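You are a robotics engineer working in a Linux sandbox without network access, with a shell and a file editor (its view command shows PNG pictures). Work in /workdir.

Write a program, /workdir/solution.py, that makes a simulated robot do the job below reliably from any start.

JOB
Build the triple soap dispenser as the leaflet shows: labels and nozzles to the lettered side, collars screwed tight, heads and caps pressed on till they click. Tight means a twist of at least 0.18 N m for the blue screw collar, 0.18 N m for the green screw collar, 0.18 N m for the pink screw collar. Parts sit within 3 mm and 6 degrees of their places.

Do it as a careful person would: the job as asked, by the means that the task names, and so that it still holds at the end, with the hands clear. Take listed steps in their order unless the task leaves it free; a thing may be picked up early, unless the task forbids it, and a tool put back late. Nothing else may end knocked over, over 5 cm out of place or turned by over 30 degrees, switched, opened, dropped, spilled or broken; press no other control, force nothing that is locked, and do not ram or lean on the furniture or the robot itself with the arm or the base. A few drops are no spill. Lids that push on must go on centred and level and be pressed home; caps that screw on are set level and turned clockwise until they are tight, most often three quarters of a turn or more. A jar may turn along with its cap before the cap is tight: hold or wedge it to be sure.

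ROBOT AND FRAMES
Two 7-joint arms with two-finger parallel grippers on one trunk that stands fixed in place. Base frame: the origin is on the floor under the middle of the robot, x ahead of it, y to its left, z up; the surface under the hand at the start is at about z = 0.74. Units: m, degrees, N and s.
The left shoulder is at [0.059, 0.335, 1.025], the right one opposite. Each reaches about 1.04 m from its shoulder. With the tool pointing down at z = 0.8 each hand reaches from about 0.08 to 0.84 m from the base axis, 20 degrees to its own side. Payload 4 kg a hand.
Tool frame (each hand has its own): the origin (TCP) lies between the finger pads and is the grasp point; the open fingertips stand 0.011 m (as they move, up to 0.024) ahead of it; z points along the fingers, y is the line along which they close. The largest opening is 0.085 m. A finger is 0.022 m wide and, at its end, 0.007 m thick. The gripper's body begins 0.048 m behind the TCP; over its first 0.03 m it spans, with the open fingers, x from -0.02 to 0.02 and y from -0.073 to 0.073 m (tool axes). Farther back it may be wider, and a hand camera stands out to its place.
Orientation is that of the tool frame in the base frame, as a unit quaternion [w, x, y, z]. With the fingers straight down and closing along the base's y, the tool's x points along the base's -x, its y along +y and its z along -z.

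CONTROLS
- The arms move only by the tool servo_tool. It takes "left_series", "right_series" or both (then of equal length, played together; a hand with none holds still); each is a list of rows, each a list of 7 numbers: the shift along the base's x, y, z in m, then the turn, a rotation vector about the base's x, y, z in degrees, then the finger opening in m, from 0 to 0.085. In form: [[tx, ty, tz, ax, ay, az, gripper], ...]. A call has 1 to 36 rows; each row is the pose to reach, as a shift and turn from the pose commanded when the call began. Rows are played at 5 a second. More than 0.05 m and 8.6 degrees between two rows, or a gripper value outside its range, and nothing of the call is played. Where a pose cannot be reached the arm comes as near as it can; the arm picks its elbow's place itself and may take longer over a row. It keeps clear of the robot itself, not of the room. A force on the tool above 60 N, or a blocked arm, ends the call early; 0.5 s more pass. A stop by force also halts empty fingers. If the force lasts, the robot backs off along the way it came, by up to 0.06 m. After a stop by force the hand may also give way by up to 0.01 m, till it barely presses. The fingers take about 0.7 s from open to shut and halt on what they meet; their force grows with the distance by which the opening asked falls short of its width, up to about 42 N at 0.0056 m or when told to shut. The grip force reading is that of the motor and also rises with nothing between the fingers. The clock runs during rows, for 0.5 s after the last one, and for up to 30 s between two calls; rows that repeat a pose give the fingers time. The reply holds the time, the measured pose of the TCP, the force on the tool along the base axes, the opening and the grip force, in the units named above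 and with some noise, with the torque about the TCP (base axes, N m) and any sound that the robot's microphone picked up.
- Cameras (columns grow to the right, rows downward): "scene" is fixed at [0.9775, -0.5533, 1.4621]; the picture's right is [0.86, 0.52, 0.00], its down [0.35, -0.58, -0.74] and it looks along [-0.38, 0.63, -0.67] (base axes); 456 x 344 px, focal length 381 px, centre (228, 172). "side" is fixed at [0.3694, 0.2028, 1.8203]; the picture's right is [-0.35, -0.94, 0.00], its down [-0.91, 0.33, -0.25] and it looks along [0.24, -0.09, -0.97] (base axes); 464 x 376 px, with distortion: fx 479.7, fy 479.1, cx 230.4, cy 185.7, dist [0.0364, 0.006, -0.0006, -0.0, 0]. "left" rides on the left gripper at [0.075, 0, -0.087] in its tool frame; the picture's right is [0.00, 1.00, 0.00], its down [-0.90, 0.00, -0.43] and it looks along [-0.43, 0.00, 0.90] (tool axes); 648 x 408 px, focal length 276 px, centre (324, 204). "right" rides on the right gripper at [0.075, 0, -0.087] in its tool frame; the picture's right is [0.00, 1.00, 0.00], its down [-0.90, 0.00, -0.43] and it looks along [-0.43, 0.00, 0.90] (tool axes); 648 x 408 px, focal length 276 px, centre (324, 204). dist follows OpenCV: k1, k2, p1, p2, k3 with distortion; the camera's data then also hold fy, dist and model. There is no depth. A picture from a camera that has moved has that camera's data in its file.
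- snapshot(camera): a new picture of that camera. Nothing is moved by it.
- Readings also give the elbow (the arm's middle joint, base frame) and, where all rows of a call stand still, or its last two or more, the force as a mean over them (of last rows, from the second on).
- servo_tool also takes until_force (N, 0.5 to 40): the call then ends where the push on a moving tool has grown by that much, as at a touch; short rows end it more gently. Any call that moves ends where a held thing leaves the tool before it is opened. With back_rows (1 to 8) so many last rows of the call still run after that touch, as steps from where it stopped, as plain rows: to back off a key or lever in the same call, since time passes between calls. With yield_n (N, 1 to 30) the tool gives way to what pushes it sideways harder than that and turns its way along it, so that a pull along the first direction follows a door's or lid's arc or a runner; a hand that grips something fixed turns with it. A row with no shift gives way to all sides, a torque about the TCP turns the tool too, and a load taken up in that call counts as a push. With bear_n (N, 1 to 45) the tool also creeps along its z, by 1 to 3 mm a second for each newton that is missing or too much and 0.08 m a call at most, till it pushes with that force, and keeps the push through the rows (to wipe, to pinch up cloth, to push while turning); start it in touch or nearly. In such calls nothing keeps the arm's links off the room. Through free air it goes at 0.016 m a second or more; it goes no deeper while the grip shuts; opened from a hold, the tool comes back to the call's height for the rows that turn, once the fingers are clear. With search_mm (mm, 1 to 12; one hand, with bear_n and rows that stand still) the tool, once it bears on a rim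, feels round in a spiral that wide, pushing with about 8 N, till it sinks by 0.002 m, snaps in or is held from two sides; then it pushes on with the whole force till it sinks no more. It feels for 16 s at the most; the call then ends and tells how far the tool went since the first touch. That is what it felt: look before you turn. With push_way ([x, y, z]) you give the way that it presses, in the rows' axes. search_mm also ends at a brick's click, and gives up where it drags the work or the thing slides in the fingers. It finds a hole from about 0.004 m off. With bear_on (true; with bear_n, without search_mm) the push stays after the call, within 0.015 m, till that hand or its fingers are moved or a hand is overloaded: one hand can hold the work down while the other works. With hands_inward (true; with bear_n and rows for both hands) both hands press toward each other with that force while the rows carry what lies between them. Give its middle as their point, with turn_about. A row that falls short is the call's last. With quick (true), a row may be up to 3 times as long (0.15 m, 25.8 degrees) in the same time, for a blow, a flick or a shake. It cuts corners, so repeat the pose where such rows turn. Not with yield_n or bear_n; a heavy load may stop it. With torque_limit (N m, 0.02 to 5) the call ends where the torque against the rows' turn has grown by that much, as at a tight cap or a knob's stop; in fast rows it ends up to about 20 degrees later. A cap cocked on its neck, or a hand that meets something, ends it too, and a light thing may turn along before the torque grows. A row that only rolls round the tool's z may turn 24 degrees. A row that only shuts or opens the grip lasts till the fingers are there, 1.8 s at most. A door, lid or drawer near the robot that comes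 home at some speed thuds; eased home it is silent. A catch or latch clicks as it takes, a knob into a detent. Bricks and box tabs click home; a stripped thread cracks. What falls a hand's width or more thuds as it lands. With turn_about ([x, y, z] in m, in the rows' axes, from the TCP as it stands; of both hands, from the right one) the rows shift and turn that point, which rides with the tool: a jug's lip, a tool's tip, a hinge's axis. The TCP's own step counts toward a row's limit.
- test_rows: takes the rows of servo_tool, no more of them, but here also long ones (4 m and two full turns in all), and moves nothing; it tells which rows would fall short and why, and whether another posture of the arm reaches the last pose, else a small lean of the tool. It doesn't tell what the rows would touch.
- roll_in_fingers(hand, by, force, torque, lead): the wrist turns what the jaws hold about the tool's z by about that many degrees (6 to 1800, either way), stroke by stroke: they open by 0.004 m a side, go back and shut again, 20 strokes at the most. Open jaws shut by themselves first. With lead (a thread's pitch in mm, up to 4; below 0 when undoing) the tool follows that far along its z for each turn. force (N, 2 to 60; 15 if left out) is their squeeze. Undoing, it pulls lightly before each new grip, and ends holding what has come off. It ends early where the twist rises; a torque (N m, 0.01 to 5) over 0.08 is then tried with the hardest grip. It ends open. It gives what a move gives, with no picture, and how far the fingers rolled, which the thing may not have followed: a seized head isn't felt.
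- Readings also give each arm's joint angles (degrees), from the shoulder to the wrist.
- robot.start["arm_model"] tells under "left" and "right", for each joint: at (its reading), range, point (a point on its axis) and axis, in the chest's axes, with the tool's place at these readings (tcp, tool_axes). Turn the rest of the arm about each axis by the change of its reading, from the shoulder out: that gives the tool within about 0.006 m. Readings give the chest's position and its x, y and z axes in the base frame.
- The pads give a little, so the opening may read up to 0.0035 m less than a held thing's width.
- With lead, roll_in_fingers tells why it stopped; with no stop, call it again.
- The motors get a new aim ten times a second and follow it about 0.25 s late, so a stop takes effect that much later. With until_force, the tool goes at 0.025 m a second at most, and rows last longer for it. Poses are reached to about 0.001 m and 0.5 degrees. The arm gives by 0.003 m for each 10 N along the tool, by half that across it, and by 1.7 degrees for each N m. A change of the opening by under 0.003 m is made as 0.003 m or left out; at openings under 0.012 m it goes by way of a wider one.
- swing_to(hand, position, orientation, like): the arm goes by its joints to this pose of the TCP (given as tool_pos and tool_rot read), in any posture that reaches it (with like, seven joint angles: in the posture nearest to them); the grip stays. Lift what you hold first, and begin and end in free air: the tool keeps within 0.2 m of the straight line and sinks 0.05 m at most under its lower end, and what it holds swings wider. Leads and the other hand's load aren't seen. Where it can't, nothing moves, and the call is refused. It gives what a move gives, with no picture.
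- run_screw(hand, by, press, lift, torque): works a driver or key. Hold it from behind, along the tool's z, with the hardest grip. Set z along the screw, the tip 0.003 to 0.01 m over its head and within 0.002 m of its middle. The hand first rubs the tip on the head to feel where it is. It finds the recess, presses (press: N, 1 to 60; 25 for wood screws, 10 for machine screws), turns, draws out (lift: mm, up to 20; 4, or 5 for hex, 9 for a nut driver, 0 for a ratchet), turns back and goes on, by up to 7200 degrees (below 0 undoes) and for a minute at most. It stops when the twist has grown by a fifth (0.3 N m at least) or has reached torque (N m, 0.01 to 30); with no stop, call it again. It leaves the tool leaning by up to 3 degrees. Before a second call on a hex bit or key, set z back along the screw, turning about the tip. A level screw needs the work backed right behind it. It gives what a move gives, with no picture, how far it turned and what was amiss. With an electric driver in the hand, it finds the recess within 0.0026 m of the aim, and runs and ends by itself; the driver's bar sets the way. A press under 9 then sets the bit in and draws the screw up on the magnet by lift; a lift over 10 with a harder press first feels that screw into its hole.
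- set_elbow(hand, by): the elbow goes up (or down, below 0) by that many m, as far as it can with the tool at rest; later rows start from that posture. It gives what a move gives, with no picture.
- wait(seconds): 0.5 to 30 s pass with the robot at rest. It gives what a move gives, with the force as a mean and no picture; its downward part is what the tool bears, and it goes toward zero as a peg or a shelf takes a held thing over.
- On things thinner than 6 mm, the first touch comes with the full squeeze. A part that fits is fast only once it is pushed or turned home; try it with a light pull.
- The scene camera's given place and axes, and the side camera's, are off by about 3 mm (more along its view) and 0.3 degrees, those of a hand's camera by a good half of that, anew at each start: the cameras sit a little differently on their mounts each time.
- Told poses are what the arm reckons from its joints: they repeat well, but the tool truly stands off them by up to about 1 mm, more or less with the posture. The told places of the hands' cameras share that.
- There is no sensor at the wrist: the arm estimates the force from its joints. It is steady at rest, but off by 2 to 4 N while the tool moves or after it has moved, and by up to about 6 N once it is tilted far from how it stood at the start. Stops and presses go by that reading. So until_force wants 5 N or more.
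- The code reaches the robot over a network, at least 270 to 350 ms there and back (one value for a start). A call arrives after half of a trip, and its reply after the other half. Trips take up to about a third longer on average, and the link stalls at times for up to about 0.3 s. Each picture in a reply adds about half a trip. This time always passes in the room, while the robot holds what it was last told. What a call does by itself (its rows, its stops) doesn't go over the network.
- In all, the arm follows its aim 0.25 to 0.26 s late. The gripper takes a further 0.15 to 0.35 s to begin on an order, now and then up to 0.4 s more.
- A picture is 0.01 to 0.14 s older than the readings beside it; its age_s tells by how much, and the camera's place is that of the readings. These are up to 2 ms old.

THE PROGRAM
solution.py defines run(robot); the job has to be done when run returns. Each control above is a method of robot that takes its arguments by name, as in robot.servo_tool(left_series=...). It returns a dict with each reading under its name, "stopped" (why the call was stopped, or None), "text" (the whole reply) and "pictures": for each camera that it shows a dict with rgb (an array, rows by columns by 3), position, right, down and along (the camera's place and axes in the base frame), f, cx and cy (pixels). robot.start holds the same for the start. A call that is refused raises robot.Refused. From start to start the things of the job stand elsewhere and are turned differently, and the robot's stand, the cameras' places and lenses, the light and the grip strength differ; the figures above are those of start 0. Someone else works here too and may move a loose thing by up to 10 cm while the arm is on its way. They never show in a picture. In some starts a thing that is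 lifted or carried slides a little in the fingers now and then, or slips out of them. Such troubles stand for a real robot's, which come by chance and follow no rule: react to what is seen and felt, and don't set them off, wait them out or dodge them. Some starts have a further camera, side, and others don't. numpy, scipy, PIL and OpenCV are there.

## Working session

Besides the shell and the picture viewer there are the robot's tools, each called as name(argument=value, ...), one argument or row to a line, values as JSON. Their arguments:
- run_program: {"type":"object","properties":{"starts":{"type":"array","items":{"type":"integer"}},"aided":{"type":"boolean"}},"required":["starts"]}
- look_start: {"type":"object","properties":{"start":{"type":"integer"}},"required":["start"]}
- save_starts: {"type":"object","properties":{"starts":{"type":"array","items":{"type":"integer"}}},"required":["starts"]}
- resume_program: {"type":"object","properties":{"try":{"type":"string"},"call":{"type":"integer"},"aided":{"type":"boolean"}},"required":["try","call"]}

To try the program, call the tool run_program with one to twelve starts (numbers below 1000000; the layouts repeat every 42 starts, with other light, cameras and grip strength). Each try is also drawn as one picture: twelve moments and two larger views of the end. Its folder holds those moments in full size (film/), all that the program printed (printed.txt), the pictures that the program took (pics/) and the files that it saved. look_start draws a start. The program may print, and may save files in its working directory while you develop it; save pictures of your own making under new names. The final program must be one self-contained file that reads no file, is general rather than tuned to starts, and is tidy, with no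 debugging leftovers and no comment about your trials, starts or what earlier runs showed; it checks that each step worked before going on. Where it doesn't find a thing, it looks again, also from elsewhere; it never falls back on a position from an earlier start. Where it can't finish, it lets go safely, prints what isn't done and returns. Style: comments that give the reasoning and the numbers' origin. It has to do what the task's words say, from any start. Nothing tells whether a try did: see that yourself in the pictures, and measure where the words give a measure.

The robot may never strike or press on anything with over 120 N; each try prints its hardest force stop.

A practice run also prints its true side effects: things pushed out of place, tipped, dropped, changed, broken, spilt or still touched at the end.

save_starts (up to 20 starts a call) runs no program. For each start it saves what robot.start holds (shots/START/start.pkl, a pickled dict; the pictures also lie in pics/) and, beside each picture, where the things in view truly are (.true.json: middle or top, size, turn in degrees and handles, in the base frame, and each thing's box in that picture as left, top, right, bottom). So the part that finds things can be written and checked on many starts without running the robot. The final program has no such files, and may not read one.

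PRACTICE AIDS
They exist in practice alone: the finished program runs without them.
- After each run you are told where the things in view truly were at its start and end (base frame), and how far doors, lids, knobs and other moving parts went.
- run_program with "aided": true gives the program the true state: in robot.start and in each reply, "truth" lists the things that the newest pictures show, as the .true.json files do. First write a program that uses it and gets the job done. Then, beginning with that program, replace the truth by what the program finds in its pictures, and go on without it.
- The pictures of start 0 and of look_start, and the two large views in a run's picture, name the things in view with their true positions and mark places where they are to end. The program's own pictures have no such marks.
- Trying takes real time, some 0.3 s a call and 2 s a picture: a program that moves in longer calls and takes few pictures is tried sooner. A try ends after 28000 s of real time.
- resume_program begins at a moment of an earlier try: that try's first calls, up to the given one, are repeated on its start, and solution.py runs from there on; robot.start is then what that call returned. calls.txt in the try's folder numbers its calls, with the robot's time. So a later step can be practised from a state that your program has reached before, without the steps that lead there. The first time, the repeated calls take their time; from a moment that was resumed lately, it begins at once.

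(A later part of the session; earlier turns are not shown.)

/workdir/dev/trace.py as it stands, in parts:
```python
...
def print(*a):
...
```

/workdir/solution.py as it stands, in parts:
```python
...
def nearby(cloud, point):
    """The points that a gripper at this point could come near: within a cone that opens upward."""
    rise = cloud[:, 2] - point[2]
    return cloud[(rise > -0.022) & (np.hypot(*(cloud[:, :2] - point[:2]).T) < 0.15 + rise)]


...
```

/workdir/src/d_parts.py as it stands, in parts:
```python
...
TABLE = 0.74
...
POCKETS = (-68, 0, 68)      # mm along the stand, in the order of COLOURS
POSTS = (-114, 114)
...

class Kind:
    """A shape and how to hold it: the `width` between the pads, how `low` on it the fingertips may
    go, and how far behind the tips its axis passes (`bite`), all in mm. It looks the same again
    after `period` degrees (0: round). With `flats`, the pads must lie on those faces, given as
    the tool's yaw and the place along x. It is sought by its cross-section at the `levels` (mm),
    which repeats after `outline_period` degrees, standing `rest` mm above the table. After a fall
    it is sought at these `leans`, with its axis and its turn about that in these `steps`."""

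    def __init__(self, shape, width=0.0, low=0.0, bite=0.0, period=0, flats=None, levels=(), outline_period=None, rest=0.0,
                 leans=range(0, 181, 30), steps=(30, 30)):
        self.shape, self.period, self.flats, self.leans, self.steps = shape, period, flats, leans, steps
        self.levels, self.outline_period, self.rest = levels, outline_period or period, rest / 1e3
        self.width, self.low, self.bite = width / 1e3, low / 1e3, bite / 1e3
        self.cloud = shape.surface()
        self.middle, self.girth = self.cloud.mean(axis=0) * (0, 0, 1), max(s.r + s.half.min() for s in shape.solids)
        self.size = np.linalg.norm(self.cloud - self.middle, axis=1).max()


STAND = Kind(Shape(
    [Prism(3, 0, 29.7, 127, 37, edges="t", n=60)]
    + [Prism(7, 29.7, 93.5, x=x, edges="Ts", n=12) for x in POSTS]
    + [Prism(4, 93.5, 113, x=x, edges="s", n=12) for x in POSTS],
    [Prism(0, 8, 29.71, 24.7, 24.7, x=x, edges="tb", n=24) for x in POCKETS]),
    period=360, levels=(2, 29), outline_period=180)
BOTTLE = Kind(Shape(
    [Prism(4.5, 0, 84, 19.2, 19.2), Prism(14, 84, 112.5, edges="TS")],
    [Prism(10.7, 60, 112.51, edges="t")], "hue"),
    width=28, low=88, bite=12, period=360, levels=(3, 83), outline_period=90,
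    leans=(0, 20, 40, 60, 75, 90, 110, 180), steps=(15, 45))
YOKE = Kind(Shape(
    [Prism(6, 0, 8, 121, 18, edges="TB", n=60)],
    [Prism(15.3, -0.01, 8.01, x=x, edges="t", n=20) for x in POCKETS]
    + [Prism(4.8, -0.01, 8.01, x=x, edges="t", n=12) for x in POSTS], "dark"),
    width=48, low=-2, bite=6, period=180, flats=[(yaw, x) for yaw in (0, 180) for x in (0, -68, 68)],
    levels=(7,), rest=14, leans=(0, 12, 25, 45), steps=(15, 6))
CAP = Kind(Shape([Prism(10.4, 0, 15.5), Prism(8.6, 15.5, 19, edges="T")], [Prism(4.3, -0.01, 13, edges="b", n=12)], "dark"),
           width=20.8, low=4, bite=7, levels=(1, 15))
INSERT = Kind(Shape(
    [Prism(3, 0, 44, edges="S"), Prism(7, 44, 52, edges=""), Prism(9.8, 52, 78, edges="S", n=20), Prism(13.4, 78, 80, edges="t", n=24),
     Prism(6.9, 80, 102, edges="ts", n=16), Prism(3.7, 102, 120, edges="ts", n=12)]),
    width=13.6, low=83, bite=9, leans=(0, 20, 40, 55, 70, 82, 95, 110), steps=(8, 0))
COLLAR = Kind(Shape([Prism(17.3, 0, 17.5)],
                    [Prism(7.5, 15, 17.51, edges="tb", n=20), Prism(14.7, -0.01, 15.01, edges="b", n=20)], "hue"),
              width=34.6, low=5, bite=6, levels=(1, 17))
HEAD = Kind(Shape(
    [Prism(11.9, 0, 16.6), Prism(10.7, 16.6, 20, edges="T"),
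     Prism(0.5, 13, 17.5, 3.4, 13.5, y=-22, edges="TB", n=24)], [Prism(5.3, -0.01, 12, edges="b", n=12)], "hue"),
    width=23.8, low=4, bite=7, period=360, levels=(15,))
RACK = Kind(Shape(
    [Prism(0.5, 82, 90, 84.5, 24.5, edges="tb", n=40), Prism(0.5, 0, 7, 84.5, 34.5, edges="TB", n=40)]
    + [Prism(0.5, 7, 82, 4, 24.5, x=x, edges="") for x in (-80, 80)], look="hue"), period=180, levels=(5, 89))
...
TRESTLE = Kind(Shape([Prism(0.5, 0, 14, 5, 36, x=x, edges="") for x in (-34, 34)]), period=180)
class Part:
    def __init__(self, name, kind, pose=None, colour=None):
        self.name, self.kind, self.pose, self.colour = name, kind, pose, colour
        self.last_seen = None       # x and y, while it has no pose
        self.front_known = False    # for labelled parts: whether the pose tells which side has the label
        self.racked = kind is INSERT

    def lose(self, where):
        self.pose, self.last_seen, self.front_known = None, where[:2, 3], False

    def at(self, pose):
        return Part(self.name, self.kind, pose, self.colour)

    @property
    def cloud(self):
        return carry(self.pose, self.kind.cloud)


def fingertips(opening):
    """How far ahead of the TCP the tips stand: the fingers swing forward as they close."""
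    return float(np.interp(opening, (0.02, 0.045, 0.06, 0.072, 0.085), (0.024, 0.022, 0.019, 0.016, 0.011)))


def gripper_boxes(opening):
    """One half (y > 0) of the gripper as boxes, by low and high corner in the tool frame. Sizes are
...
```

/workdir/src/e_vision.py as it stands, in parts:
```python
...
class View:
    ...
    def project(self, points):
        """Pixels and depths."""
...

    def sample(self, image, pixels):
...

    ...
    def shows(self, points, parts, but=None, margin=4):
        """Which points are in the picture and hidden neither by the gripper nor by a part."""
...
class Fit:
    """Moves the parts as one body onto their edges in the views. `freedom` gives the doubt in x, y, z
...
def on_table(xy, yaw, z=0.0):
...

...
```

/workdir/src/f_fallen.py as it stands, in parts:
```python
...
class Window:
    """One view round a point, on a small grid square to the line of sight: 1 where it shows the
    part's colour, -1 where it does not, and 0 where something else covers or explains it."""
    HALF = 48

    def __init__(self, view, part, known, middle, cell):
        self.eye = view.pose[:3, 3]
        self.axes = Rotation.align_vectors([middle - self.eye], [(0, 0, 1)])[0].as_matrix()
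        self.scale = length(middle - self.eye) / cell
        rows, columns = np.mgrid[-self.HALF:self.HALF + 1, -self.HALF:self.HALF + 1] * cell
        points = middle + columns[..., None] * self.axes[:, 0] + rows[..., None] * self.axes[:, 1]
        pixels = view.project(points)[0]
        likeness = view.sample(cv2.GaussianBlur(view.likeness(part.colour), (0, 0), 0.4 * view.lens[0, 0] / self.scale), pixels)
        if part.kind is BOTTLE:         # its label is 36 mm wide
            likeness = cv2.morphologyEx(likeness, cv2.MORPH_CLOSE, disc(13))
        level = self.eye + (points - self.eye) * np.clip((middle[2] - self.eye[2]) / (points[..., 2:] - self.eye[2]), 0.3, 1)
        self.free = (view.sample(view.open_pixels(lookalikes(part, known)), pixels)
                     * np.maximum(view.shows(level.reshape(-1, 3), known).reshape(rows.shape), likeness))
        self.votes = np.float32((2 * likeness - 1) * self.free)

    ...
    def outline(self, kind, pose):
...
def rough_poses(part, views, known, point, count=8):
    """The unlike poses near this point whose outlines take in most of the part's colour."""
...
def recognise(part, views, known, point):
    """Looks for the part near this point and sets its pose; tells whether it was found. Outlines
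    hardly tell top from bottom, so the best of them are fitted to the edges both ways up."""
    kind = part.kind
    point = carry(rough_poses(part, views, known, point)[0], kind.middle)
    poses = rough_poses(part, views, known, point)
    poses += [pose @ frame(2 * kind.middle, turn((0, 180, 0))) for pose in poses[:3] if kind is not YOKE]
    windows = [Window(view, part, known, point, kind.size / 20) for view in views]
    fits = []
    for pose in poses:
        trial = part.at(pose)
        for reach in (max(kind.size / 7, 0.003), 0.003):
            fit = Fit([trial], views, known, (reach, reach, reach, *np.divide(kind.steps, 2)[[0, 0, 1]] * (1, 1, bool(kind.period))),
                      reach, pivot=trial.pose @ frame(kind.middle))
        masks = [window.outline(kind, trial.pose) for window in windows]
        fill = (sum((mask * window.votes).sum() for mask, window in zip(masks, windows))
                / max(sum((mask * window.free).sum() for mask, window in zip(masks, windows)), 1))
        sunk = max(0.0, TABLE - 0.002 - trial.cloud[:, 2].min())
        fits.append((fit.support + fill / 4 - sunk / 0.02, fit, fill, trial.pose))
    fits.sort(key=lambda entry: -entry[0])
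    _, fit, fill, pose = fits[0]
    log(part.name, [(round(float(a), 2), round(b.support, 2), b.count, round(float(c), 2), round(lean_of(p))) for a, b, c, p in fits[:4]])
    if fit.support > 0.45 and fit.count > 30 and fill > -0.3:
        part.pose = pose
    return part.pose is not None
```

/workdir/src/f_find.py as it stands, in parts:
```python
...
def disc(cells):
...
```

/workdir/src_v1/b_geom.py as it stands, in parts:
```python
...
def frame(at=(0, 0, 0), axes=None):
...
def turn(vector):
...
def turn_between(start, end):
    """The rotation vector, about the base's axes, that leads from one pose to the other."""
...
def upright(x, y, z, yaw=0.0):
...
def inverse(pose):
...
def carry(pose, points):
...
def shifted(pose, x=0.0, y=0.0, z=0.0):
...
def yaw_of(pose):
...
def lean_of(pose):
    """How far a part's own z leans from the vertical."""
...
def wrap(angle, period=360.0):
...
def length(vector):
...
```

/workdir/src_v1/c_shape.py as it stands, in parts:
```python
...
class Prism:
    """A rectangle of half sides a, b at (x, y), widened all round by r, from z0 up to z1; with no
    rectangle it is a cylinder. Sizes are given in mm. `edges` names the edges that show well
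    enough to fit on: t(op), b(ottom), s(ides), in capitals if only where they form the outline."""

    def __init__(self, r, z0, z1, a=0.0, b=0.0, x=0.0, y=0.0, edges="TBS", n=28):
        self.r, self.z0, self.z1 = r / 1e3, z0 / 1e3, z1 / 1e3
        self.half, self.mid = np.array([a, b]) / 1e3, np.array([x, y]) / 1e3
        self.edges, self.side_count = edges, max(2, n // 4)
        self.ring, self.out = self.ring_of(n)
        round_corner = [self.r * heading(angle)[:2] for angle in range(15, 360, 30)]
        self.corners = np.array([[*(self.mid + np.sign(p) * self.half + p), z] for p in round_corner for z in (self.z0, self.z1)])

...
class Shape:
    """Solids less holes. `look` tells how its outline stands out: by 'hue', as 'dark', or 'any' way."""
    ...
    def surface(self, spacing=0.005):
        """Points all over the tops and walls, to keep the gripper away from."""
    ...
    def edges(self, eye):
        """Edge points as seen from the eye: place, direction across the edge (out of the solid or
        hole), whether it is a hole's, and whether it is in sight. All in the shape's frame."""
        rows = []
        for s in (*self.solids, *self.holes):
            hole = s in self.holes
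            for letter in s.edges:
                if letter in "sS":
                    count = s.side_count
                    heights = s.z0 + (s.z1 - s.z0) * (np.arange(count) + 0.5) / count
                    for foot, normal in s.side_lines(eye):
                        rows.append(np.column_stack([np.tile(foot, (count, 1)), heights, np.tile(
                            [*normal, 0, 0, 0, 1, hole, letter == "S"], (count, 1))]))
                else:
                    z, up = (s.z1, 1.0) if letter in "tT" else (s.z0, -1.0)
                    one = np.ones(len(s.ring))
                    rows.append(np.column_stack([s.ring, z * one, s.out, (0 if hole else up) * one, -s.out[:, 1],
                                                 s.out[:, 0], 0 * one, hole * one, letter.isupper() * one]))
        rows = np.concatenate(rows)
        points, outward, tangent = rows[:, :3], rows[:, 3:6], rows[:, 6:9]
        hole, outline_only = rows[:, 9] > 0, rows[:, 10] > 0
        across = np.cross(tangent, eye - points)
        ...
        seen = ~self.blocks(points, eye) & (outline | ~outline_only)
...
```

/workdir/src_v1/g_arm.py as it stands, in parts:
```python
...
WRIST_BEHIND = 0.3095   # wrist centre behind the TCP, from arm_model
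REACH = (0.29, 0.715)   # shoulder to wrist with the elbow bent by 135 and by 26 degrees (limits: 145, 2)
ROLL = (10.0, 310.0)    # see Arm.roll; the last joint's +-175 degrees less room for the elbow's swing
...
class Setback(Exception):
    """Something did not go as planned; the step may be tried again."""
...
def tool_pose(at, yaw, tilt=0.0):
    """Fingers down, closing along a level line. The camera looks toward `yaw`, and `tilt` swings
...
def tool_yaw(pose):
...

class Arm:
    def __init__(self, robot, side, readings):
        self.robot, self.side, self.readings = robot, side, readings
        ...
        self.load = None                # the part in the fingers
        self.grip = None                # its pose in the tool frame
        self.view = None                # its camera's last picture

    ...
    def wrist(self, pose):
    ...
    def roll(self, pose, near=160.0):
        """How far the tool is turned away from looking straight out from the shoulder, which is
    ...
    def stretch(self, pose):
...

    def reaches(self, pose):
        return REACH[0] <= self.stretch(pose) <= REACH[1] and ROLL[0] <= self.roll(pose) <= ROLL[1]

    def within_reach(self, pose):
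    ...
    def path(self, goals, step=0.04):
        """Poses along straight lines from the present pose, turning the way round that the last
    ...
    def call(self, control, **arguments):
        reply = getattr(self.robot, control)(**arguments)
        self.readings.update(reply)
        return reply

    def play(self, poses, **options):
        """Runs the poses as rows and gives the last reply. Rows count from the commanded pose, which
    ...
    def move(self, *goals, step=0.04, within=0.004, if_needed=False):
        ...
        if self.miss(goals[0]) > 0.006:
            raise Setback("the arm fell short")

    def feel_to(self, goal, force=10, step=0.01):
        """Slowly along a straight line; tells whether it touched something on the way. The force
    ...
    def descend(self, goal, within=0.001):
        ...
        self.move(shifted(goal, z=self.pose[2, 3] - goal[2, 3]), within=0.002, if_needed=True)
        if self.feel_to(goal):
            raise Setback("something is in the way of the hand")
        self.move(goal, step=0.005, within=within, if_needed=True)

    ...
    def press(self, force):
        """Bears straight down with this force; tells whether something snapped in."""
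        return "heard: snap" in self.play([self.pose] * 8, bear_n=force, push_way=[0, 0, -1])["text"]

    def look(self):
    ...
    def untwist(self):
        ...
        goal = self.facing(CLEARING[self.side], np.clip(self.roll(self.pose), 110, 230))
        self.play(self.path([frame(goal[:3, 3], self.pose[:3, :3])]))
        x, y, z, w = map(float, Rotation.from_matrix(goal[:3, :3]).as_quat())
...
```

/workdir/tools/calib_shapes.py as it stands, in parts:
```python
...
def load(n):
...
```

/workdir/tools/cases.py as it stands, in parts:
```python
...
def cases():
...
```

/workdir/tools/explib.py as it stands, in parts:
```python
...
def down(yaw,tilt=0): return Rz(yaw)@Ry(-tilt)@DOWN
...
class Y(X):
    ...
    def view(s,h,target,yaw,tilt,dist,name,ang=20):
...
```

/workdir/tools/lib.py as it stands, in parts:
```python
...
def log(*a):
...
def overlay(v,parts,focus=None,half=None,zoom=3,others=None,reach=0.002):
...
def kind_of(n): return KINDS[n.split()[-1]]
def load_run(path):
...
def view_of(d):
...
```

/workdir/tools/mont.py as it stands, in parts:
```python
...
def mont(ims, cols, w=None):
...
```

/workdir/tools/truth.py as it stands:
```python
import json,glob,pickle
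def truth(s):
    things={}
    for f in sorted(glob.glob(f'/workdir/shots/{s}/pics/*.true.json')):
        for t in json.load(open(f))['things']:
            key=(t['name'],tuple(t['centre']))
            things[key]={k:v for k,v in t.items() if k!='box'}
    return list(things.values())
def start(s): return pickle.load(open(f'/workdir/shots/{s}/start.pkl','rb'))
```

View /tmp/m.png

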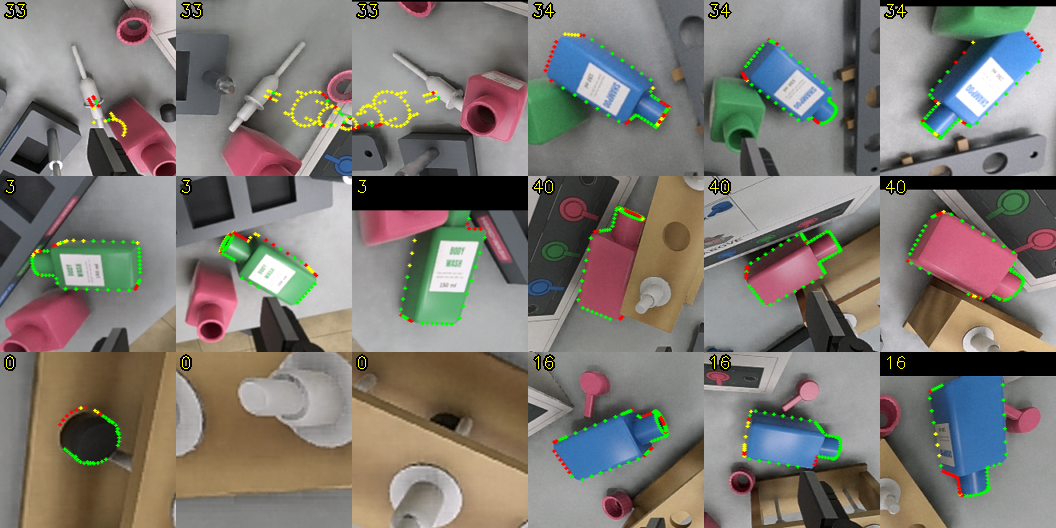

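```bash
cd /workdir && cat > /tmp/a.py <<'E'
import sys; sys.path.insert(0,'/workdir/tools')
from lib import *
C=pickle.load(open('/workdir/cases.pkl','rb'))
ims=[]
for i in (33,28):
    c=C[i]; V=[view_of(d) for d in c['ds']]; K=kind_of(c['name'])
    p=Part(c['name'],K,None,'white'); known=V[0].parts
    for v in V:
        w=Window(v,p,known,c['c'],K.size/20); ims.append(cv2.cvtColor(cv2.resize(np.uint8(127+127*w.votes),(176,176)),8))
    P=rough_poses(p,V,known,c['c']); print(i,[(round(lean_of(q)),np.round((carry(q,(0,0,.06))-c['c'])*1e3).tolist()) for q in P[:8]])
    p.pose=P[0]
    ims+=[overlay(v,[p],c['c'],110,.8,others=known) for v in V]
cv2.imwrite('/tmp/m.png',mont(ims,6))
E
export OMP_NUM_THREADS=1 OPENBLAS_NUM_THREADS=1; python3 /tmp/a.py
```

```text
33 [(70, [-11.0, -40.0, 23.0]), (82, [-11.0, -39.0, 16.0]), (55, [-12.0, -49.0, 25.0]), (95, [-8.0, -43.0, 9.0]), (55, [-15.0, -45.0, 25.0]), (55, [-9.0, -49.0, 29.0]), (55, [-2.0, -57.0, 29.0]), (55, [-2.0, -56.0, 29.0])]
28 [(82, [-8.0, 0.0, -1.0]), (95, [-1.0, 1.0, 5.0]), (110, [3.0, 1.0, 11.0]), (70, [-7.0, -1.0, 10.0]), (95, [1.0, 0.0, 1.0]), (82, [8.0, -1.0, -1.0]), (82, [-1.0, -3.0, 12.0]), (70, [-1.0, -3.0, 10.0])]
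```

View /tmp/m.png

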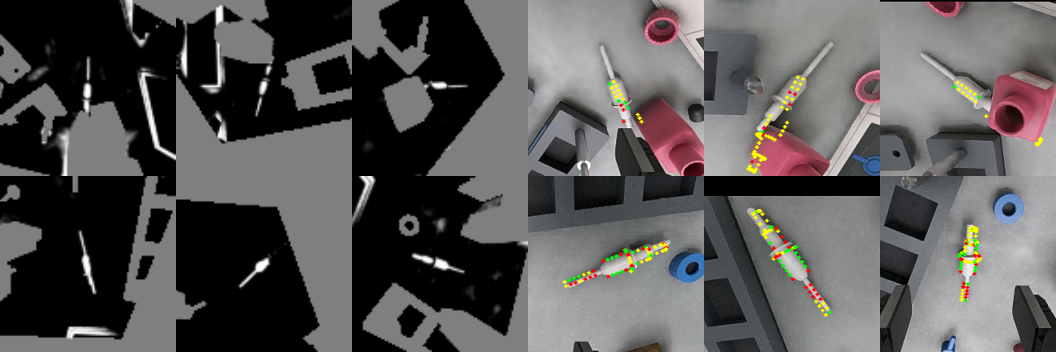

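```bash
cd /workdir && python3 - <<'E'
p='/workdir/src/f_fallen.py'; s=open(p).read()
s=s.replace('''disc(13))
''','''disc(13))
        if part.kind is INSERT:         # only the lit half of its width is brighter than the table
            likeness = np.minimum(2.5 * likeness, 1)
''')
s=s.replace("(2 * likeness - 1) * self.free)","(2 * likeness - 1) * self.free - 0.1 * (1 - self.free))")
s=s.replace("and 0 where something else covers","and about 0 where something else covers")
open(p,'w').write(s)
E
export OMP_NUM_THREADS=1 OPENBLAS_NUM_THREADS=1; (python3 tools/t_fallen.py $(seq 0 20) > /tmp/o1 &  python3 tools/t_fallen.py $(seq 21 40) >/tmp/o2; wait); cat /tmp/o1 /tmp/o2; python3 tools/t_fallen.py 1 15 23 28 33 39
cat > tools/t_hand.py <<'E'
import sys; sys.path.insert(0,'/workdir/tools')
from lib import *
out=[]
for s in range(100,112):
    for d in load_run(f'021_start{s}'):
        if d['load'] and d['truth']:
            K=kind_of(d['load'][0]); key={BOTTLE:'bottle',YOKE:'yoke p',CAP:'lock',INSERT:'insert',COLLAR:'collar',HEAD:'head'}[K]
            c=carry(d['tool']@d['load'][2],(0,-0.012*(K is HEAD),K.shape.height/2))
            ts=[t for t in d['truth'] if key in t['name'] and length(c-t['centre'])<0.03]
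            if ts: d['true']=min(ts,key=lambda t:length(c-t['centre'])); d['s']=s; out.append(d)
pickle.dump(out,open('/workdir/held.pkl','wb')); print(len(out))
E
python3 tools/t_hand.py
```

```text
0 cap amt 0.34 sup 0.85 fill 0.65 gap 0.06 err [ 1.6  0.7 -3. ] 18 0 1.7s BAD
19 cap amt 0.55 sup 0.81 fill 0.57 gap 0.07 err [-31.1 -27.1   0.8] 91 0 1.5s BAD
33 insert amt 0.37 sup 0.59 fill 0.08 gap 1.00 err [-2.1 -5.3  1.8] 83 82 3.0s BAD
1 insert amt 0.50 sup 0.85 fill 0.37 gap 1.00 err [ 1.   0.6 -0.5] 84 82 3.1s 
15 insert amt 0.49 sup 0.76 fill 0.43 gap 1.00 err [-0.7 -0.9 -0.3] 76 75 3.2s 
23 insert amt 0.33 sup 0.82 fill 0.18 gap 1.00 err [ 1.3  1.9 -0.1] 82 82 3.4s 
28 insert amt 0.49 sup 0.82 fill 0.19 gap 1.00 err [-2.3  0.5 -0.8] 83 82 3.4s 
33 insert amt 0.37 sup 0.59 fill 0.08 gap 1.00 err [-2.1 -5.3  1.8] 83 82 3.1s BAD
39 insert amt 0.46 sup 0.78 fill 0.35 gap 1.00 err [ 0.7 -0.2 -0.6] 83 82 3.1s 
616
```

```bash
cd /workdir && sed -i 's/Prism(3, 0, 44, edges="S")/Prism(3, 0, 44, edges="SB", n=20)/; s/Prism(13.4, 78, 80, edges="t", n=24)/Prism(13.4, 78, 80, edges="tB", n=24)/' src/d_parts.py
cat > /tmp/a.py <<'E'
import sys; sys.path.insert(0,'/workdir/tools')
from lib import *
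H=pickle.load(open('/workdir/held.pkl','rb'))
def fit_held(view,known,slides):
    part=view.held[0]; K=part.kind; res=[]
    for slide in slides:
        trial=view.held[0]=part.at(shifted(part.pose,z=-slide))
        axes=part.pose[:3,:3]@turn((0,0,tool_yaw(inverse(part.pose)@view.tool)))
        pivot=frame(carry(trial.pose,(0,0,K.low+K.bite)),axes)
        fit=Fit([trial],[view],known,(0.0007,0.0003,0.002,0.3,1.0,4 if K.period and K is not YOKE else 0.3 if K.period else 0),0.003,pivot=pivot)
        res.append((fit.support,slide,fit,trial.pose))
    view.held[0]=part
    return res
R={}
for d in H[int(sys.argv[1])::2]:
    v=view_of(d); K=v.held[0].kind; t=d['true']
    res=fit_held(v,v.parts,(0,.005,.01,.015))
    sup,sl,fit,pose=max(res,key=lambda r:r[0]-(0.05 if r[1] else 0))
    L=turn((0,0,tool_yaw(v.tool))); off=(0,-0.012*(K is HEAD),K.shape.height/2)
    e=(carry(pose,off)-t['centre'])@L*1e3; e0=(carry(v.held[0].pose,off)-t['centre'])@L*1e3
    ey=wrap(yaw_of(pose)-t['yaw'],K.period) if K.period else 0; ey0=wrap(yaw_of(v.held[0].pose)-t['yaw'],K.period) if K.period else 0
    R.setdefault(d['load'][0].split()[-1],[]).append((*e,ey,*e0,ey0,lean_of(pose),sup,fit.count,d['s'],d['n']))
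pickle.dump(R,open(f'/tmp/R{sys.argv[1]}.pkl','wb'))
E
cat > /tmp/b.py <<'E'
import pickle,numpy as np
np.set_printoptions(precision=1,suppress=True,linewidth=160)
A,B=(pickle.load(open(f'/tmp/R{k}.pkl','rb')) for k in (0,1))
for k in A:
    r=np.array(A[k]+B[k]); print(k,len(r),'mean',r[:,:9].mean(0),'sd',r[:,:9].std(0),'sup',np.percentile(r[:,9]*100,[1,10,50]),'n',np.median(r[:,10]))
    for x in r[(abs(r[:,:2]).max(1)>2)|(abs(r[:,2])>2.5)|(abs(r[:,3])>3)][:5]: print('    ',x)
E
export OMP_NUM_THREADS=1 OPENBLAS_NUM_THREADS=1; python3 /tmp/a.py 0 & python3 /tmp/a.py 1; wait; python3 /tmp/b.py
```

```text
bottle 235 mean [ 0.5 -0.  -0.8 -0.1  0.3 -0.1  0.7  0.5  0.5] sd [0.6 0.6 0.6 0.9 0.9 0.7 3.1 1.8 0.4] sup [61.8 69.  84. ] n 63.0
     [  1.    2.   -0.8   0.2  -0.4   2.1  -0.4   0.1   0.7   1.   64.  100.   40. ]
     [  2.2  -0.   -1.   -1.6   1.2   0.8   0.3   1.3   1.    0.7  63.  103.   25. ]
     [  2.7  -0.6  -1.8  -3.8   1.1  -0.3  -0.7   1.6   1.9   0.7  63.  110.   24. ]
     [  2.2  -0.6  -0.4   1.5   1.6  -1.2  12.    0.    0.6   0.8  62.  100.   31. ]
     [  1.1   0.6  -2.8   0.3   1.6  -0.2  -1.4   0.2   0.3   0.8  63.  102.   25. ]
yoke 37 mean [0.3 0.2 0.1 0.1 0.  0.5 0.1 0.  0.3] sd [0.4 0.6 0.5 0.3 0.5 0.8 0.4 0.3 0.2] sup [66.  69.2 80.3] n 76.0
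cap 69 mean [ 0.6 -0.  -0.7  0.   0.3 -0.  -0.3  0.   0.3] sd [0.8 0.6 0.8 0.  0.9 0.6 0.4 0.  0.2] sup [50.5 62.1 76.6] n 27.0
     [  2.5  -0.3  -2.    0.    2.4   0.1  -0.8   0.    0.6   0.9  26.  101.   54. ]
     [  0.9   0.6  -3.6   0.    0.9   0.9  -1.5   0.    0.6   0.8  40.  103.   58. ]
     [  2.4   0.5  -1.3   0.    2.5   0.9  -0.3   0.    0.2   0.7  26.  101.   55. ]
     [  2.1   1.3  -1.    0.    1.6   1.5   0.2   0.    0.4   0.9  26.  102.   54. ]
     [  0.9  -0.4  -3.5   0.    0.4  -0.5  -0.5   0.    0.6   0.6  40.  108.   67. ]
insert 79 mean [ 0.3 -0.1 -0.8  0.   0.  -0.1 -0.1  0.   0.4] sd [0.8 0.5 1.  0.  0.8 0.6 0.3 0.  0.4] sup [47.6 54.  68.2] n 48.0
     [  1.    0.4  -2.8   0.    1.   -0.1  -0.6   0.    0.    0.7  46.  101.   73. ]
     [  0.9   0.4  -3.7   0.    0.4   0.7  -0.1   0.    0.2   0.8  48.  103.   75. ]
     [  0.7  -1.2  -3.    0.   -0.3  -1.5   0.2   0.    0.5   0.7  46.  108.   80. ]
     [  1.5  -0.4  -3.4   0.    0.7  -0.3  -0.1   0.    0.4   0.7  46.  101.   67. ]
     [ -0.1   2.   -0.9   0.   -0.9   2.1  -0.3   0.    0.1   0.7  62.  110.   78. ]
collar 106 mean [-0.   0.2  0.2  0.  -0.1  0.1 -0.2  0.   0.9] sd [0.6 0.6 0.7 0.  0.6 0.6 0.4 0.  0.7] sup [36.5 39.7 66.2] n 60.0
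     [  0.9   2.1  -0.9   0.    0.5   2.2  -1.5   0.    1.3   0.8  67.  102.   94. ]
     [  0.4   0.4   2.5   0.    0.9   0.1   0.4   0.    0.3   0.9  66.  103.   95. ]
head 90 mean [  1.1  -0.8  -0.9 -23.9   0.8  -0.5  -0.1 -24.    0.3] sd [  0.6   1.1   0.9 109.9   0.8   0.8   0.4 111.8   0.2] sup [51.  56.3 66.3] n 37.0
     [  2.   -0.5  -1.4  -0.2   1.2  -0.3   0.2   0.3   0.5   0.8  38.  103.  102. ]
     [  1.4  -0.9  -0.7 177.7   1.1  -0.6  -0.  177.9   0.2   0.5  48.  103.  117. ]
     [  1.5  -1.5  -0.1 172.9   1.4  -0.5   0.4 177.5   0.4   0.6  39.  103.  119. ]
     [  1.2  -1.6  -0.3 173.    1.1  -0.6  -0.1 177.5   0.2   0.6  39.  103.  121. ]
     [  1.7  -1.9  -0.8 173.5   1.7  -0.9  -0.5 177.9   0.3   0.6  38.  103.  123. ]
```

```bash
cd /workdir && python3 - <<'E'
p='src/c_shape.py'; s=open(p).read()
s=s.replace('''s(ides), in capitals if only where they form the outline."""''','''s(ides), in capitals if only where they form the outline
    or, of a hole, only from beneath."""''')
s=s.replace('''                else:
                    z, up = (s.z1''','''                elif not (hole and letter == "B" and eye[2] > s.z0):
                    z, up = (s.z1''').replace("hole * one, letter.isupper() * one]","hole * one, (letter.isupper() and not hole) * one]")
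open(p,'w').write(s)

p='src/d_parts.py'; s=open(p).read()
a=s.index('class Kind:'); b=s.index('STAND =')
s=s[:a]+'''class Kind:
    """A shape, how to find it and how to hold it; lengths are given in mm.

    It looks the same again after `period` degrees (0: round). Standing `rest` above the table, it
    is sought by its cross-section at the `levels`, which repeats after `outline_period` degrees.
    After a fall it is sought at the `leans`, in `steps` of degrees for its axis and about that.

    The pads close on its `width` within a `span` of heights, or on its `flats`, given as the tool's
    yaw and the place along x. Where it stands, the fingertips go as `low` as this, and its axis
    passes `bite` behind them. It may be let go on the table at the leans in `rests`."""

    def __init__(self, shape, period=0, rest=0.0, levels=(), outline_period=None, leans=range(0, 181, 30), steps=(30, 30),
                 width=0.0, span=(0, 0), flats=None, low=0.0, bite=0.0, rests=(0, 20, 90, 180)):
        self.shape, self.period, self.rest, self.levels = shape, period, rest / 1e3, levels
        self.outline_period, self.leans, self.steps = outline_period or period, leans, steps
        self.width, self.span, self.flats = width / 1e3, np.divide(span, 1e3), flats
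        self.low, self.bite, self.rests = low / 1e3, bite / 1e3, rests
        self.cloud = shape.surface()
        self.middle, self.girth = self.cloud.mean(axis=0) * (0, 0, 1), max(s.r + s.half.min() for s in shape.solids)
        self.size = np.linalg.norm(self.cloud - self.middle, axis=1).max()


STAND = Kind(Shape(
    [Prism(3, 0, 29.7, 127, 37, edges="tB", n=60)]
    + [Prism(7, 29.7, 93.5, x=x, edges="Ts", n=12) for x in POSTS]
    + [Prism(4, 93.5, 113, x=x, edges="s", n=12) for x in POSTS],
    [Prism(0, 8, 29.71, 24.7, 24.7, x=x, edges="tb", n=24) for x in POCKETS]),
    period=360, levels=(2, 29), outline_period=180)
BOTTLE = Kind(Shape(
    [Prism(4.5, 0, 84, 19.2, 19.2), Prism(14, 84, 112.5, edges="TS")],
    [Prism(10.7, 60, 112.51, edges="t")], "hue"),
    period=360, levels=(3, 83), outline_period=90, leans=(0, 20, 40, 60, 75, 90, 110, 180), steps=(15, 45),
    width=28, span=(85, 112), low=88, bite=12, rests=(0, 90))
YOKE = Kind(Shape(
    [Prism(6, 0, 8, 121, 18, edges="TB", n=60)],
    [Prism(15.3, -0.01, 8.01, x=x, edges="t", n=20) for x in POCKETS]
    + [Prism(4.8, -0.01, 8.01, x=x, edges="t", n=12) for x in POSTS], "dark"),
    period=180, rest=14, levels=(7,), leans=(0, 12, 25, 45), steps=(15, 6),
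    width=48, flats=[(yaw, x) for yaw in (0, 180) for x in (0, -68, 68)], low=-2, bite=6, rests=(0,))
CAP = Kind(Shape(
    [Prism(10.4, 0, 15.5), Prism(8.6, 15.5, 19, edges="T")],
    [Prism(4.3, -0.01, 13, edges="B", n=12)], "dark"),
    levels=(1, 15), width=20.8, span=(0, 15.5), low=4, bite=7)
INSERT = Kind(Shape(
    [Prism(3, 0, 44, edges="SB", n=20), Prism(7, 44, 52, edges=""), Prism(9.8, 52, 78, edges="S", n=20),
     Prism(13.4, 78, 80, edges="tB", n=24), Prism(6.9, 80, 102, edges="ts", n=16), Prism(3.7, 102, 120, edges="ts", n=12)]),
    leans=(0, 20, 40, 55, 70, 82, 95, 110), steps=(8, 0), width=13.6, span=(80, 102), low=83, bite=9, rests=(82, 55))
COLLAR = Kind(Shape(
    [Prism(17.3, 0, 17.5)],
    [Prism(7.5, 15, 17.51, edges="tB", n=20), Prism(14.7, -0.01, 15.01, edges="B", n=20)], "hue"),
    levels=(1, 17), width=34.6, span=(0, 17.5), low=5, bite=6)
HEAD = Kind(Shape(
    [Prism(11.9, 0, 16.6), Prism(10.7, 16.6, 20, edges="T"), Prism(0.5, 13, 17.5, 3.4, 13.5, y=-22, edges="TB", n=24)],
    [Prism(5.3, -0.01, 12, edges="B", n=12)], "hue"),
    period=360, levels=(15,), width=23.8, span=(0, 16.6), low=4, bite=7)
'''+s[s.index('RACK ='):]
s=s.replace('''    @property
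    def cloud(self):''','''    @property
    def middle(self):
        return carry(self.pose, self.kind.middle)

    @property
    def stands(self):
        return lean_of(self.pose) < 0.1

    @property
    def cloud(self):''')
s=s.replace('''        self.pose, self.last_seen, self.front_known = None, where[:2, 3], False''','''        self.pose, self.last_seen, self.front_known = None, where[:2], False''')
open(p,'w').write(s)

p='src/g_arm.py'; s=open(p).read()
s=s.replace('''REACH = (''','''UPPER_ARM, FOREARM = 0.42, 0.314
WALL = 0.56             # for the wrist: a wall stands at y = 0.68
REACH = (''')
s=s.replace('''class Arm:
''','''def tool_tilt(pose):
    return math.degrees(math.atan2(-pose[2, 0], -pose[2, 2]))


class Arm:
''')
s=s.replace('''        self.grip = None                # its pose in the tool frame
''','''        self.grip = None                # its pose in the tool frame, as last seen
        self.seat = None                # the same as it was taken, or after its last slide
        self.clicked = False            # whether the part being fitted has snapped in
        self.shunned = []               # tool poses at which something went wrong
''')
s=s.replace('''    def reaches(self, pose):
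        return REACH[0] <= self.stretch(pose) <= REACH[1] and ROLL[0] <= self.roll(pose) <= ROLL[1]
''','''    def bend(self, pose):
        """The angle of the wrist, with the elbow straight above the line from the shoulder."""
        arm = self.wrist(pose) - self.shoulder
        inner = math.acos(np.clip((arm @ arm + FOREARM ** 2 - UPPER_ARM ** 2) / (2 * length(arm) * FOREARM), -1, 1))
        slope = math.atan2(arm[2], length(arm[:2])) - inner
        forearm = np.array([*arm[:2] / length(arm[:2]) * math.cos(slope), math.sin(slope)])
        return math.degrees(math.acos(np.clip(forearm @ pose[:3, 2], -1, 1)))

    def reaches(self, pose):
        """The wrist bends by up to 117 degrees, and a steep tilt takes up some of the last joint's range."""
        spare = max(0.0, 150 - lean_of(pose))
        return (REACH[0] <= self.stretch(pose) <= REACH[1] and ROLL[0] + spare <= self.roll(pose) <= ROLL[1] - spare
                and self.bend(pose) < 110 and self.wrist(pose)[1] < WALL)
''')
s=s.replace('''        self.readings.update(reply)
''','''        self.readings.update(reply)
        self.clicked = (self.clicked or "heard: snap" in reply["text"]) and "heard: pop" not in reply["text"]
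''')
s=s.replace('''            raise Setback("the arm fell short")''','''            self.shunned.append(goals[0])
            raise Setback("the arm fell short")''')
s=s.replace('''        if self.feel_to(goal):
            raise Setback("something is in the way of the hand")''','''        if self.feel_to(goal):
            self.shunned.append(goal)
            raise Setback("something is in the way of the hand")''')
s=s.replace('''        """Bears straight down with this force; tells whether something snapped in."""
        return "heard: snap" in self.play([self.pose] * 8, bear_n=force, push_way=[0, 0, -1])["text"]
''','''        """Bears straight down with this force, unless the part has snapped in already."""
        if not self.clicked:
            self.play([self.pose] * 8, bear_n=force, push_way=[0, 0, -1])
''')
s=s.replace('''        self.play(self.path([frame(goal[:3, 3], self.pose[:3, :3])]))''','''        self.rise(0.96)
        self.play(self.path([frame(goal[:3, 3], self.pose[:3, :3])]))''')
open(p,'w').write(s)

p='src/f_fallen.py'; s=open(p).read()
a=s.index('    fits.sort(')
s=s[:a]+'''    fits.sort(key=lambda entry: -entry[0])
    _, fit, fill, pose = fits[0]
    log(part.name, [(round(float(a), 2), round(b.support, 2), b.count, round(float(c), 2), round(lean_of(p))) for a, b, c, p in fits[:4]])
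    if fit.support < 0.45 or fit.count < 30 or fill < -0.3:
        return False
    part.pose = settled(part.at(pose), views, known, fit.support)
    return True


def settled(part, views, known, support):
    """A free fit is off by up to 4 degrees and 2 mm. So the part is taken to stand upright, and to
    touch the table, where the edges allow that."""
    if lean_of(part.pose) < 12:
        trial = part.at(upright(*part.middle, yaw_of(part.pose)) @ frame(-part.kind.middle))
        if Fit([trial], views, known, on_table(0.002, 3 if part.kind.period else 0, 0.002), 0.002).support > support - 0.08:
            part = trial
    gap = part.cloud[:, 2].min() - TABLE
    if gap < 0.003:
        part.pose = shifted(part.pose, z=-gap)
        Fit([part], views, known, on_table(0.002, 0), 0.002)
    return part.pose
'''
open(p,'w').write(s)
E
cat > src/h_plan.py <<'E'
# ------------------------------------------------------------------------------------------------
# Choosing grips and routes. A hold is the tool's pose in the frame of the part that it grips.
# Costs are in made-up units, of which a tilt of 20 degrees or a gap of only 10 mm counts as one.
# ------------------------------------------------------------------------------------------------

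def table_gaps(tool, opening):
    """How high each of the gripper's boxes is above the table."""
    up = (tool[2, 0], -abs(tool[2, 1]), tool[2, 2])
    return tool[2, 3] - TABLE + (gripper_boxes(opening) * up).min(axis=1).sum(axis=1)


def clearance(tool, opening, cloud):
    """The gripper's least distance from the points, up to 2 cm."""
    boxes = gripper_boxes(opening)
    points = carry(inverse(tool), cloud)
    points[:, 1] = np.abs(points[:, 1])
    x, y, z = points.T
    points = points[(y < 0.1) & (z < 0.045) & (np.abs(x) < np.where(z < -0.055, 0.12, 0.04))]   # the rest is 2 cm off
    gaps = np.maximum(np.maximum(boxes[:, :1] - points, points - boxes[:, 1:]), 0)
    return math.sqrt((gaps ** 2).sum(axis=2).min(initial=0.02 ** 2))


def nearby(cloud, point):
    """The points that a gripper at this point could come near: within a cone that opens upward."""
    rise = cloud[:, 2] - point[2]
    return cloud[(rise > -0.04) & (np.hypot(*(cloud[:, :2] - point[:2]).T) < 0.19 + 1.3 * rise)]


def tool_on(kind, yaw, tilt, along=0.0, raised=0.0):
    height = kind.low + raised + kind.bite * math.cos(math.radians(tilt)) + 0.011 * abs(math.sin(math.radians(tilt)))
    return tool_pose((along / 1e3, 0, height), yaw, tilt) @ frame((0, 0, kind.bite - fingertips(kind.width)))


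def suits(kind, hold):
    """Whether the fingers miss all else of the part: its nozzle, flange or shoulders."""
    return clearance(hold, kind.width + 0.008, kind.cloud) > 0.0015


def standing_holds(kind):
    """The holds from the part's top, with their costs. The yoke is taken 4 mm higher where it lies on the table."""
    holds = [(abs(along) / 40 + raised / 0.004, tool_on(kind, yaw, tilt, along, raised))
             for yaw, along in kind.flats or [(yaw, 0) for yaw in range(0, 360, 15)]
             for tilt in (0, 10, -10, 20, -20, 30, -30, 38, -38, 45, -45) for raised in ((0, 0.004) if kind.flats else (0,))]
    return [(cost, hold) for cost, hold in holds if suits(kind, hold)]


def turned_down(hold, lean, yaw=0.0):
    """The tool's attitude when it has swung the part about the closing line to this lean."""
    return tool_pose((0, 0, 0), yaw, tool_tilt(hold) - math.copysign(lean, tool_tilt(hold)))


def fallen_holds(part, lean):
    """The holds, with their costs, that swing a fallen part to this lean. The gripper tilts by 45
    degrees toward its camera and 60 away before it meets the table, so a quarter turn is shared
    between taking and setting down. The pads are placed to have much of the part between them,
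    yet to leave it little to fall when the fingertips are down on the table."""
    kind, holds = part.kind, []
    tips = fingertips(kind.width)
    aside, bite = np.mgrid[-14:15:2, -2:23:2].reshape(2, -1) / 1e3
    shifts = np.column_stack([aside, 0 * aside, bite - tips])
    axis = np.outer(np.arange(*kind.span, 0.001), (0, 0, 1))
    uphill = math.degrees(math.atan2(part.pose[2, 1], part.pose[2, 0]))
    for yaw, tilt in itertools.product(uphill + np.arange(0, 360, 15), np.arange(-180, 180, 7.5)):
        centred = tool_pose((0, 0, kind.span.mean()), yaw, tilt)
        taking, setting = part.pose @ centred, turned_down(centred, lean)
        if abs(taking[2, 1]) > 0.26 or not all(-47 < tool_tilt(tool) < 62 for tool in (taking, setting)):
            continue
        x, _, z = np.moveaxis(carry(inverse(centred), axis) - shifts[:, None], -1, 0)
        contact = ((np.abs(x) < 0.01) & (z < tips - 0.001) & (z > tips - 0.035)).sum(axis=1)       # in mm
        gap = table_gaps(taking, kind.width + 0.012).min() + shifts @ taking[2, :3]
        fall = (carry(setting @ inverse(centred), kind.cloud)[:, 2].min() - TABLE + 0.002
                - table_gaps(setting, kind.width).min() - shifts @ setting[2, :3])
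        cost = np.maximum(fall, 0) / 0.003 + np.maximum(13 - contact, 0) / 2 + np.maximum(0.004 - gap, 0) / 0.002 + np.abs(aside) / 0.02
        cost[(contact < 5) | (gap < 0.002) | (fall > 0.02)] = np.inf
        for k in np.argsort(cost)[:np.isfinite(cost).sum()]:
            if suits(kind, centred @ frame(shifts[k])):
                holds.append((cost[k] + 10 * abs(taking[2, 1]), centred @ frame(shifts[k])))
                break
    return holds


def resting(kind, hold, lean, xy, yaw):
    """The pose of a held part at this lean and spot, lowered till it or the fingertips meet the table."""
    tool = turned_down(hold, lean, yaw)
    pose = tool @ inverse(hold)
    gap = min(carry(pose, kind.cloud)[:, 2].min() - TABLE, table_gaps(tool, kind.width).min() - 0.002)
    return shifted(pose, *(xy - carry(pose, kind.middle)[:2]), -gap)


def pose_cost(arm, tool, lift, opening, cloud, least):
    """What speaks against bringing the tool down there from `lift` above; infinite if it cannot be done."""
    top, gaps = shifted(tool, z=lift), table_gaps(tool, opening)
    if not (arm.reaches(tool) and arm.reaches(top) and gaps[0] > 0.001):
        return math.inf
    room = gaps[2:].min()
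    for z in (0, 0.03, 0.06):
        room = min(room, clearance(shifted(tool, z=z), opening, cloud))
        if room < least:
            return math.inf
    trouble = sum(length(tool[:2, 3] - other[:2, 3]) < 0.04 and length(turn_between(tool, other)) < 25 for other in arm.shunned)
    return (4 * (1 - room / 0.02) ** 2 + ((180 - lean_of(tool)) / 28) ** 2 + max(0.0, arm.stretch(top) - 0.69) / 0.015
            + max(0.0, 0.36 - arm.stretch(tool)) / 0.04 + max(0.0, arm.bend(top) - 90) / 10 + 4 * trouble)


class Plan:
    """One way to carry a part: the arm, its hold, how wide the fingers may open on the way in, and
    the part's pose at the far end."""

    def __init__(self, cost, part, arm, hold, opening, end=None):
        self.cost, self.part, self.arm, self.hold, self.opening, self.end = cost, part, arm, hold, opening, end


def takings(arms, part, holds, cloud):
    """The plans, as yet without an end, to take the part by one of these holds."""
    kind, plans = part.kind, []
    cloud = nearby(cloud, carry(part.pose, (0, 0, kind.low)))
    for arm, (cost, hold) in itertools.product(arms, holds):
        for spare, extra in ((0.024, 0.0), (0.012, 1.0), (0.007, 3.0)):
            extra += pose_cost(arm, part.pose @ hold, 0.1, kind.width + spare, cloud, 0.003)
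            if extra < math.inf:
                plans.append(Plan(cost + extra, part, arm, hold, kind.width + spare))
            if extra < 3:
                break
    return plans


def best_plan(plans, ends_for, cloud, lift, wanted=lambda end: True):
    """The cheapest of these plans together with one of the ends_for(hold) that is wanted, or None."""
    best, clouds = None, {}
    for plan in sorted(plans, key=lambda plan: plan.cost):
        if best and plan.cost >= best.cost:
            break
        arm, kind, ends = plan.arm, plan.part.kind, []
        for end in ends_for(plan.hold):
            tool = end @ plan.hold
            spot = tuple(np.round(tool[:3, 3] / 0.02) * 0.02)
            if spot not in clouds:
                clouds[spot] = nearby(cloud, np.array(spot))
            start = plan.part.pose @ plan.hold
            ends.append((plan.cost + pose_cost(arm, tool, lift, kind.width + 0.008, clouds[spot], 0.0015)
                         + abs(arm.roll(start) - arm.roll(tool)) / 300 + 2 * length(tool[:2, 3] - start[:2, 3]), end))
        for cost, end in sorted(ends, key=lambda entry: entry[0]):
            if cost < (best.cost if best else math.inf) and wanted(end):
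                best = Plan(cost, plan.part, arm, plan.hold, plan.opening, end)
    return best


class Skyline:
    """How high the hand and its load have to be over each spot: 2 cm above the floor, or above
    whatever stands within 1.5 cm of it."""
    CORNER, CELL, SHAPE = np.array([-0.1, -1.0]), 0.005, (280, 400)

    def __init__(self, cloud, floor):
        self.heights = np.full(self.SHAPE, floor, np.float32)
        np.maximum.at(self.heights, self.cells(cloud), cloud[:, 2])
        self.heights = cv2.dilate(self.heights, disc(7)) + 0.02

    def cells(self, points):
        return tuple(np.clip(np.int32((points[:, :2] - self.CORNER) / self.CELL), 0, np.subtract(self.SHAPE, 1)).T)

    def lifts(self, arm, tools):
        """How much higher each of these tool poses has to be; below 0 if it could be lower."""
        points = np.concatenate([np.stack(np.meshgrid(*(np.linspace(low, high, math.ceil((high - low) / 0.02) + 1) for low, high in box.T)),
                                          axis=-1).reshape(-1, 3) for box in gripper_boxes(max(arm.width, arm.opening))])
        points = np.concatenate([points, points * (1, -1, 1)] + ([carry(arm.grip, arm.load.kind.cloud)] if arm.load else []))
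        return np.array([(self.heights[self.cells(body)] - body[:, 2]).max() for body in (carry(tool, points) for tool in tools)])
E
cat > /tmp/a.py <<'E'
import sys; sys.path.insert(0,'/workdir/tools')
from lib import *
R={}
for s in range(100,112):
    for d in load_run(f'021_start{s}')[12:60:2]+load_run(f'021_start{s}')[60::5]:
        if not d['truth']: continue
        v=view_of(d)
        for p in v.parts:
            if p.kind in(INSERT,TRESTLE): continue
            key={BOTTLE:'bottle',YOKE:'yoke p',CAP:'lock',COLLAR:'collar',HEAD:'head',STAND:'stand',RACK:'rack'}[p.kind]
            c=carry(p.pose,(0,-0.012*(p.kind is HEAD),0))
            there=any(key in t['name'] and length(c[:2]-t['centre'][:2])<.008 for t in d['truth']) or p.kind is RACK
            pts=p.cloud[::5]; sh=v.shows(pts,v.parts,but=p)
            if sh.mean()>.5 and there:
                f=v.sample(v.likeness(p.colour),v.project(pts[sh])[0][None]).mean()
                q=pts+(0.06,0.04,0); sh2=v.shows(q,v.parts,but=p); g=v.sample(v.likeness(p.colour),v.project(q[sh2])[0][None]).mean() if sh2.mean()>.5 else np.nan
                R.setdefault((p.name.split()[-1],p in v.fitted),[]).append((f,g,length(p.middle-v.pose[:3,3])))
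for k,r in R.items():
    r=np.array(r); n=r[:,2]<.4; print(k,len(r),np.round(np.percentile(r[:,0],[0,1,5,50]),2),'near',np.round(np.percentile(r[n,0],[0,1,5]),2),'off',np.round(np.nanpercentile(r[:,1],[50,90]),2))
E
export OMP_NUM_THREADS=1 OPENBLAS_NUM_THREADS=1; python3 /tmp/a.py
```

```text
('stand', True) 125 [0.4  0.41 0.46 0.69] near [0.4  0.4  0.45] off [0.33 0.53]
('bottle', False) 133 [0.47 0.48 0.66 0.83] near [0.47 0.48 0.65] off [0.   0.28]
('yoke', False) 76 [0.49 0.54 0.58 0.71] near [0.56 0.57 0.59] off [0.15 0.31]
('collar', False) 382 [0.22 0.39 0.53 0.8 ] near [0.22 0.4  0.62] off [0. 0.]
('cap', False) 233 [0.35 0.43 0.5  0.77] near [0.43 0.44 0.51] off [0.   0.01]
('head', False) 307 [0.18 0.35 0.53 0.81] near [0.18 0.35 0.57] off [0. 0.]
('bottle', True) 123 [0.42 0.53 0.66 0.9 ] near [0.42 0.53 0.66] off [0.   0.16]
('rack', False) 74 [0.74 0.75 0.8  0.89] near [0.74 0.76 0.85] off [0.2  0.37]
('yoke', True) 65 [0.39 0.43 0.53 0.71] near [0.39 0.43 0.53] off [0.2  0.55]
('cap', True) 96 [0.38 0.58 0.67 0.93] near [0.38 0.58 0.67] off [0.   0.45]
('collar', True) 73 [0.51 0.59 0.71 0.9 ] near [0.51 0.59 0.71] off [0.   0.03]
('head', True) 26 [0.78 0.78 0.8  0.87] near [0.78 0.78 0.8 ] off [0.   0.11]
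```

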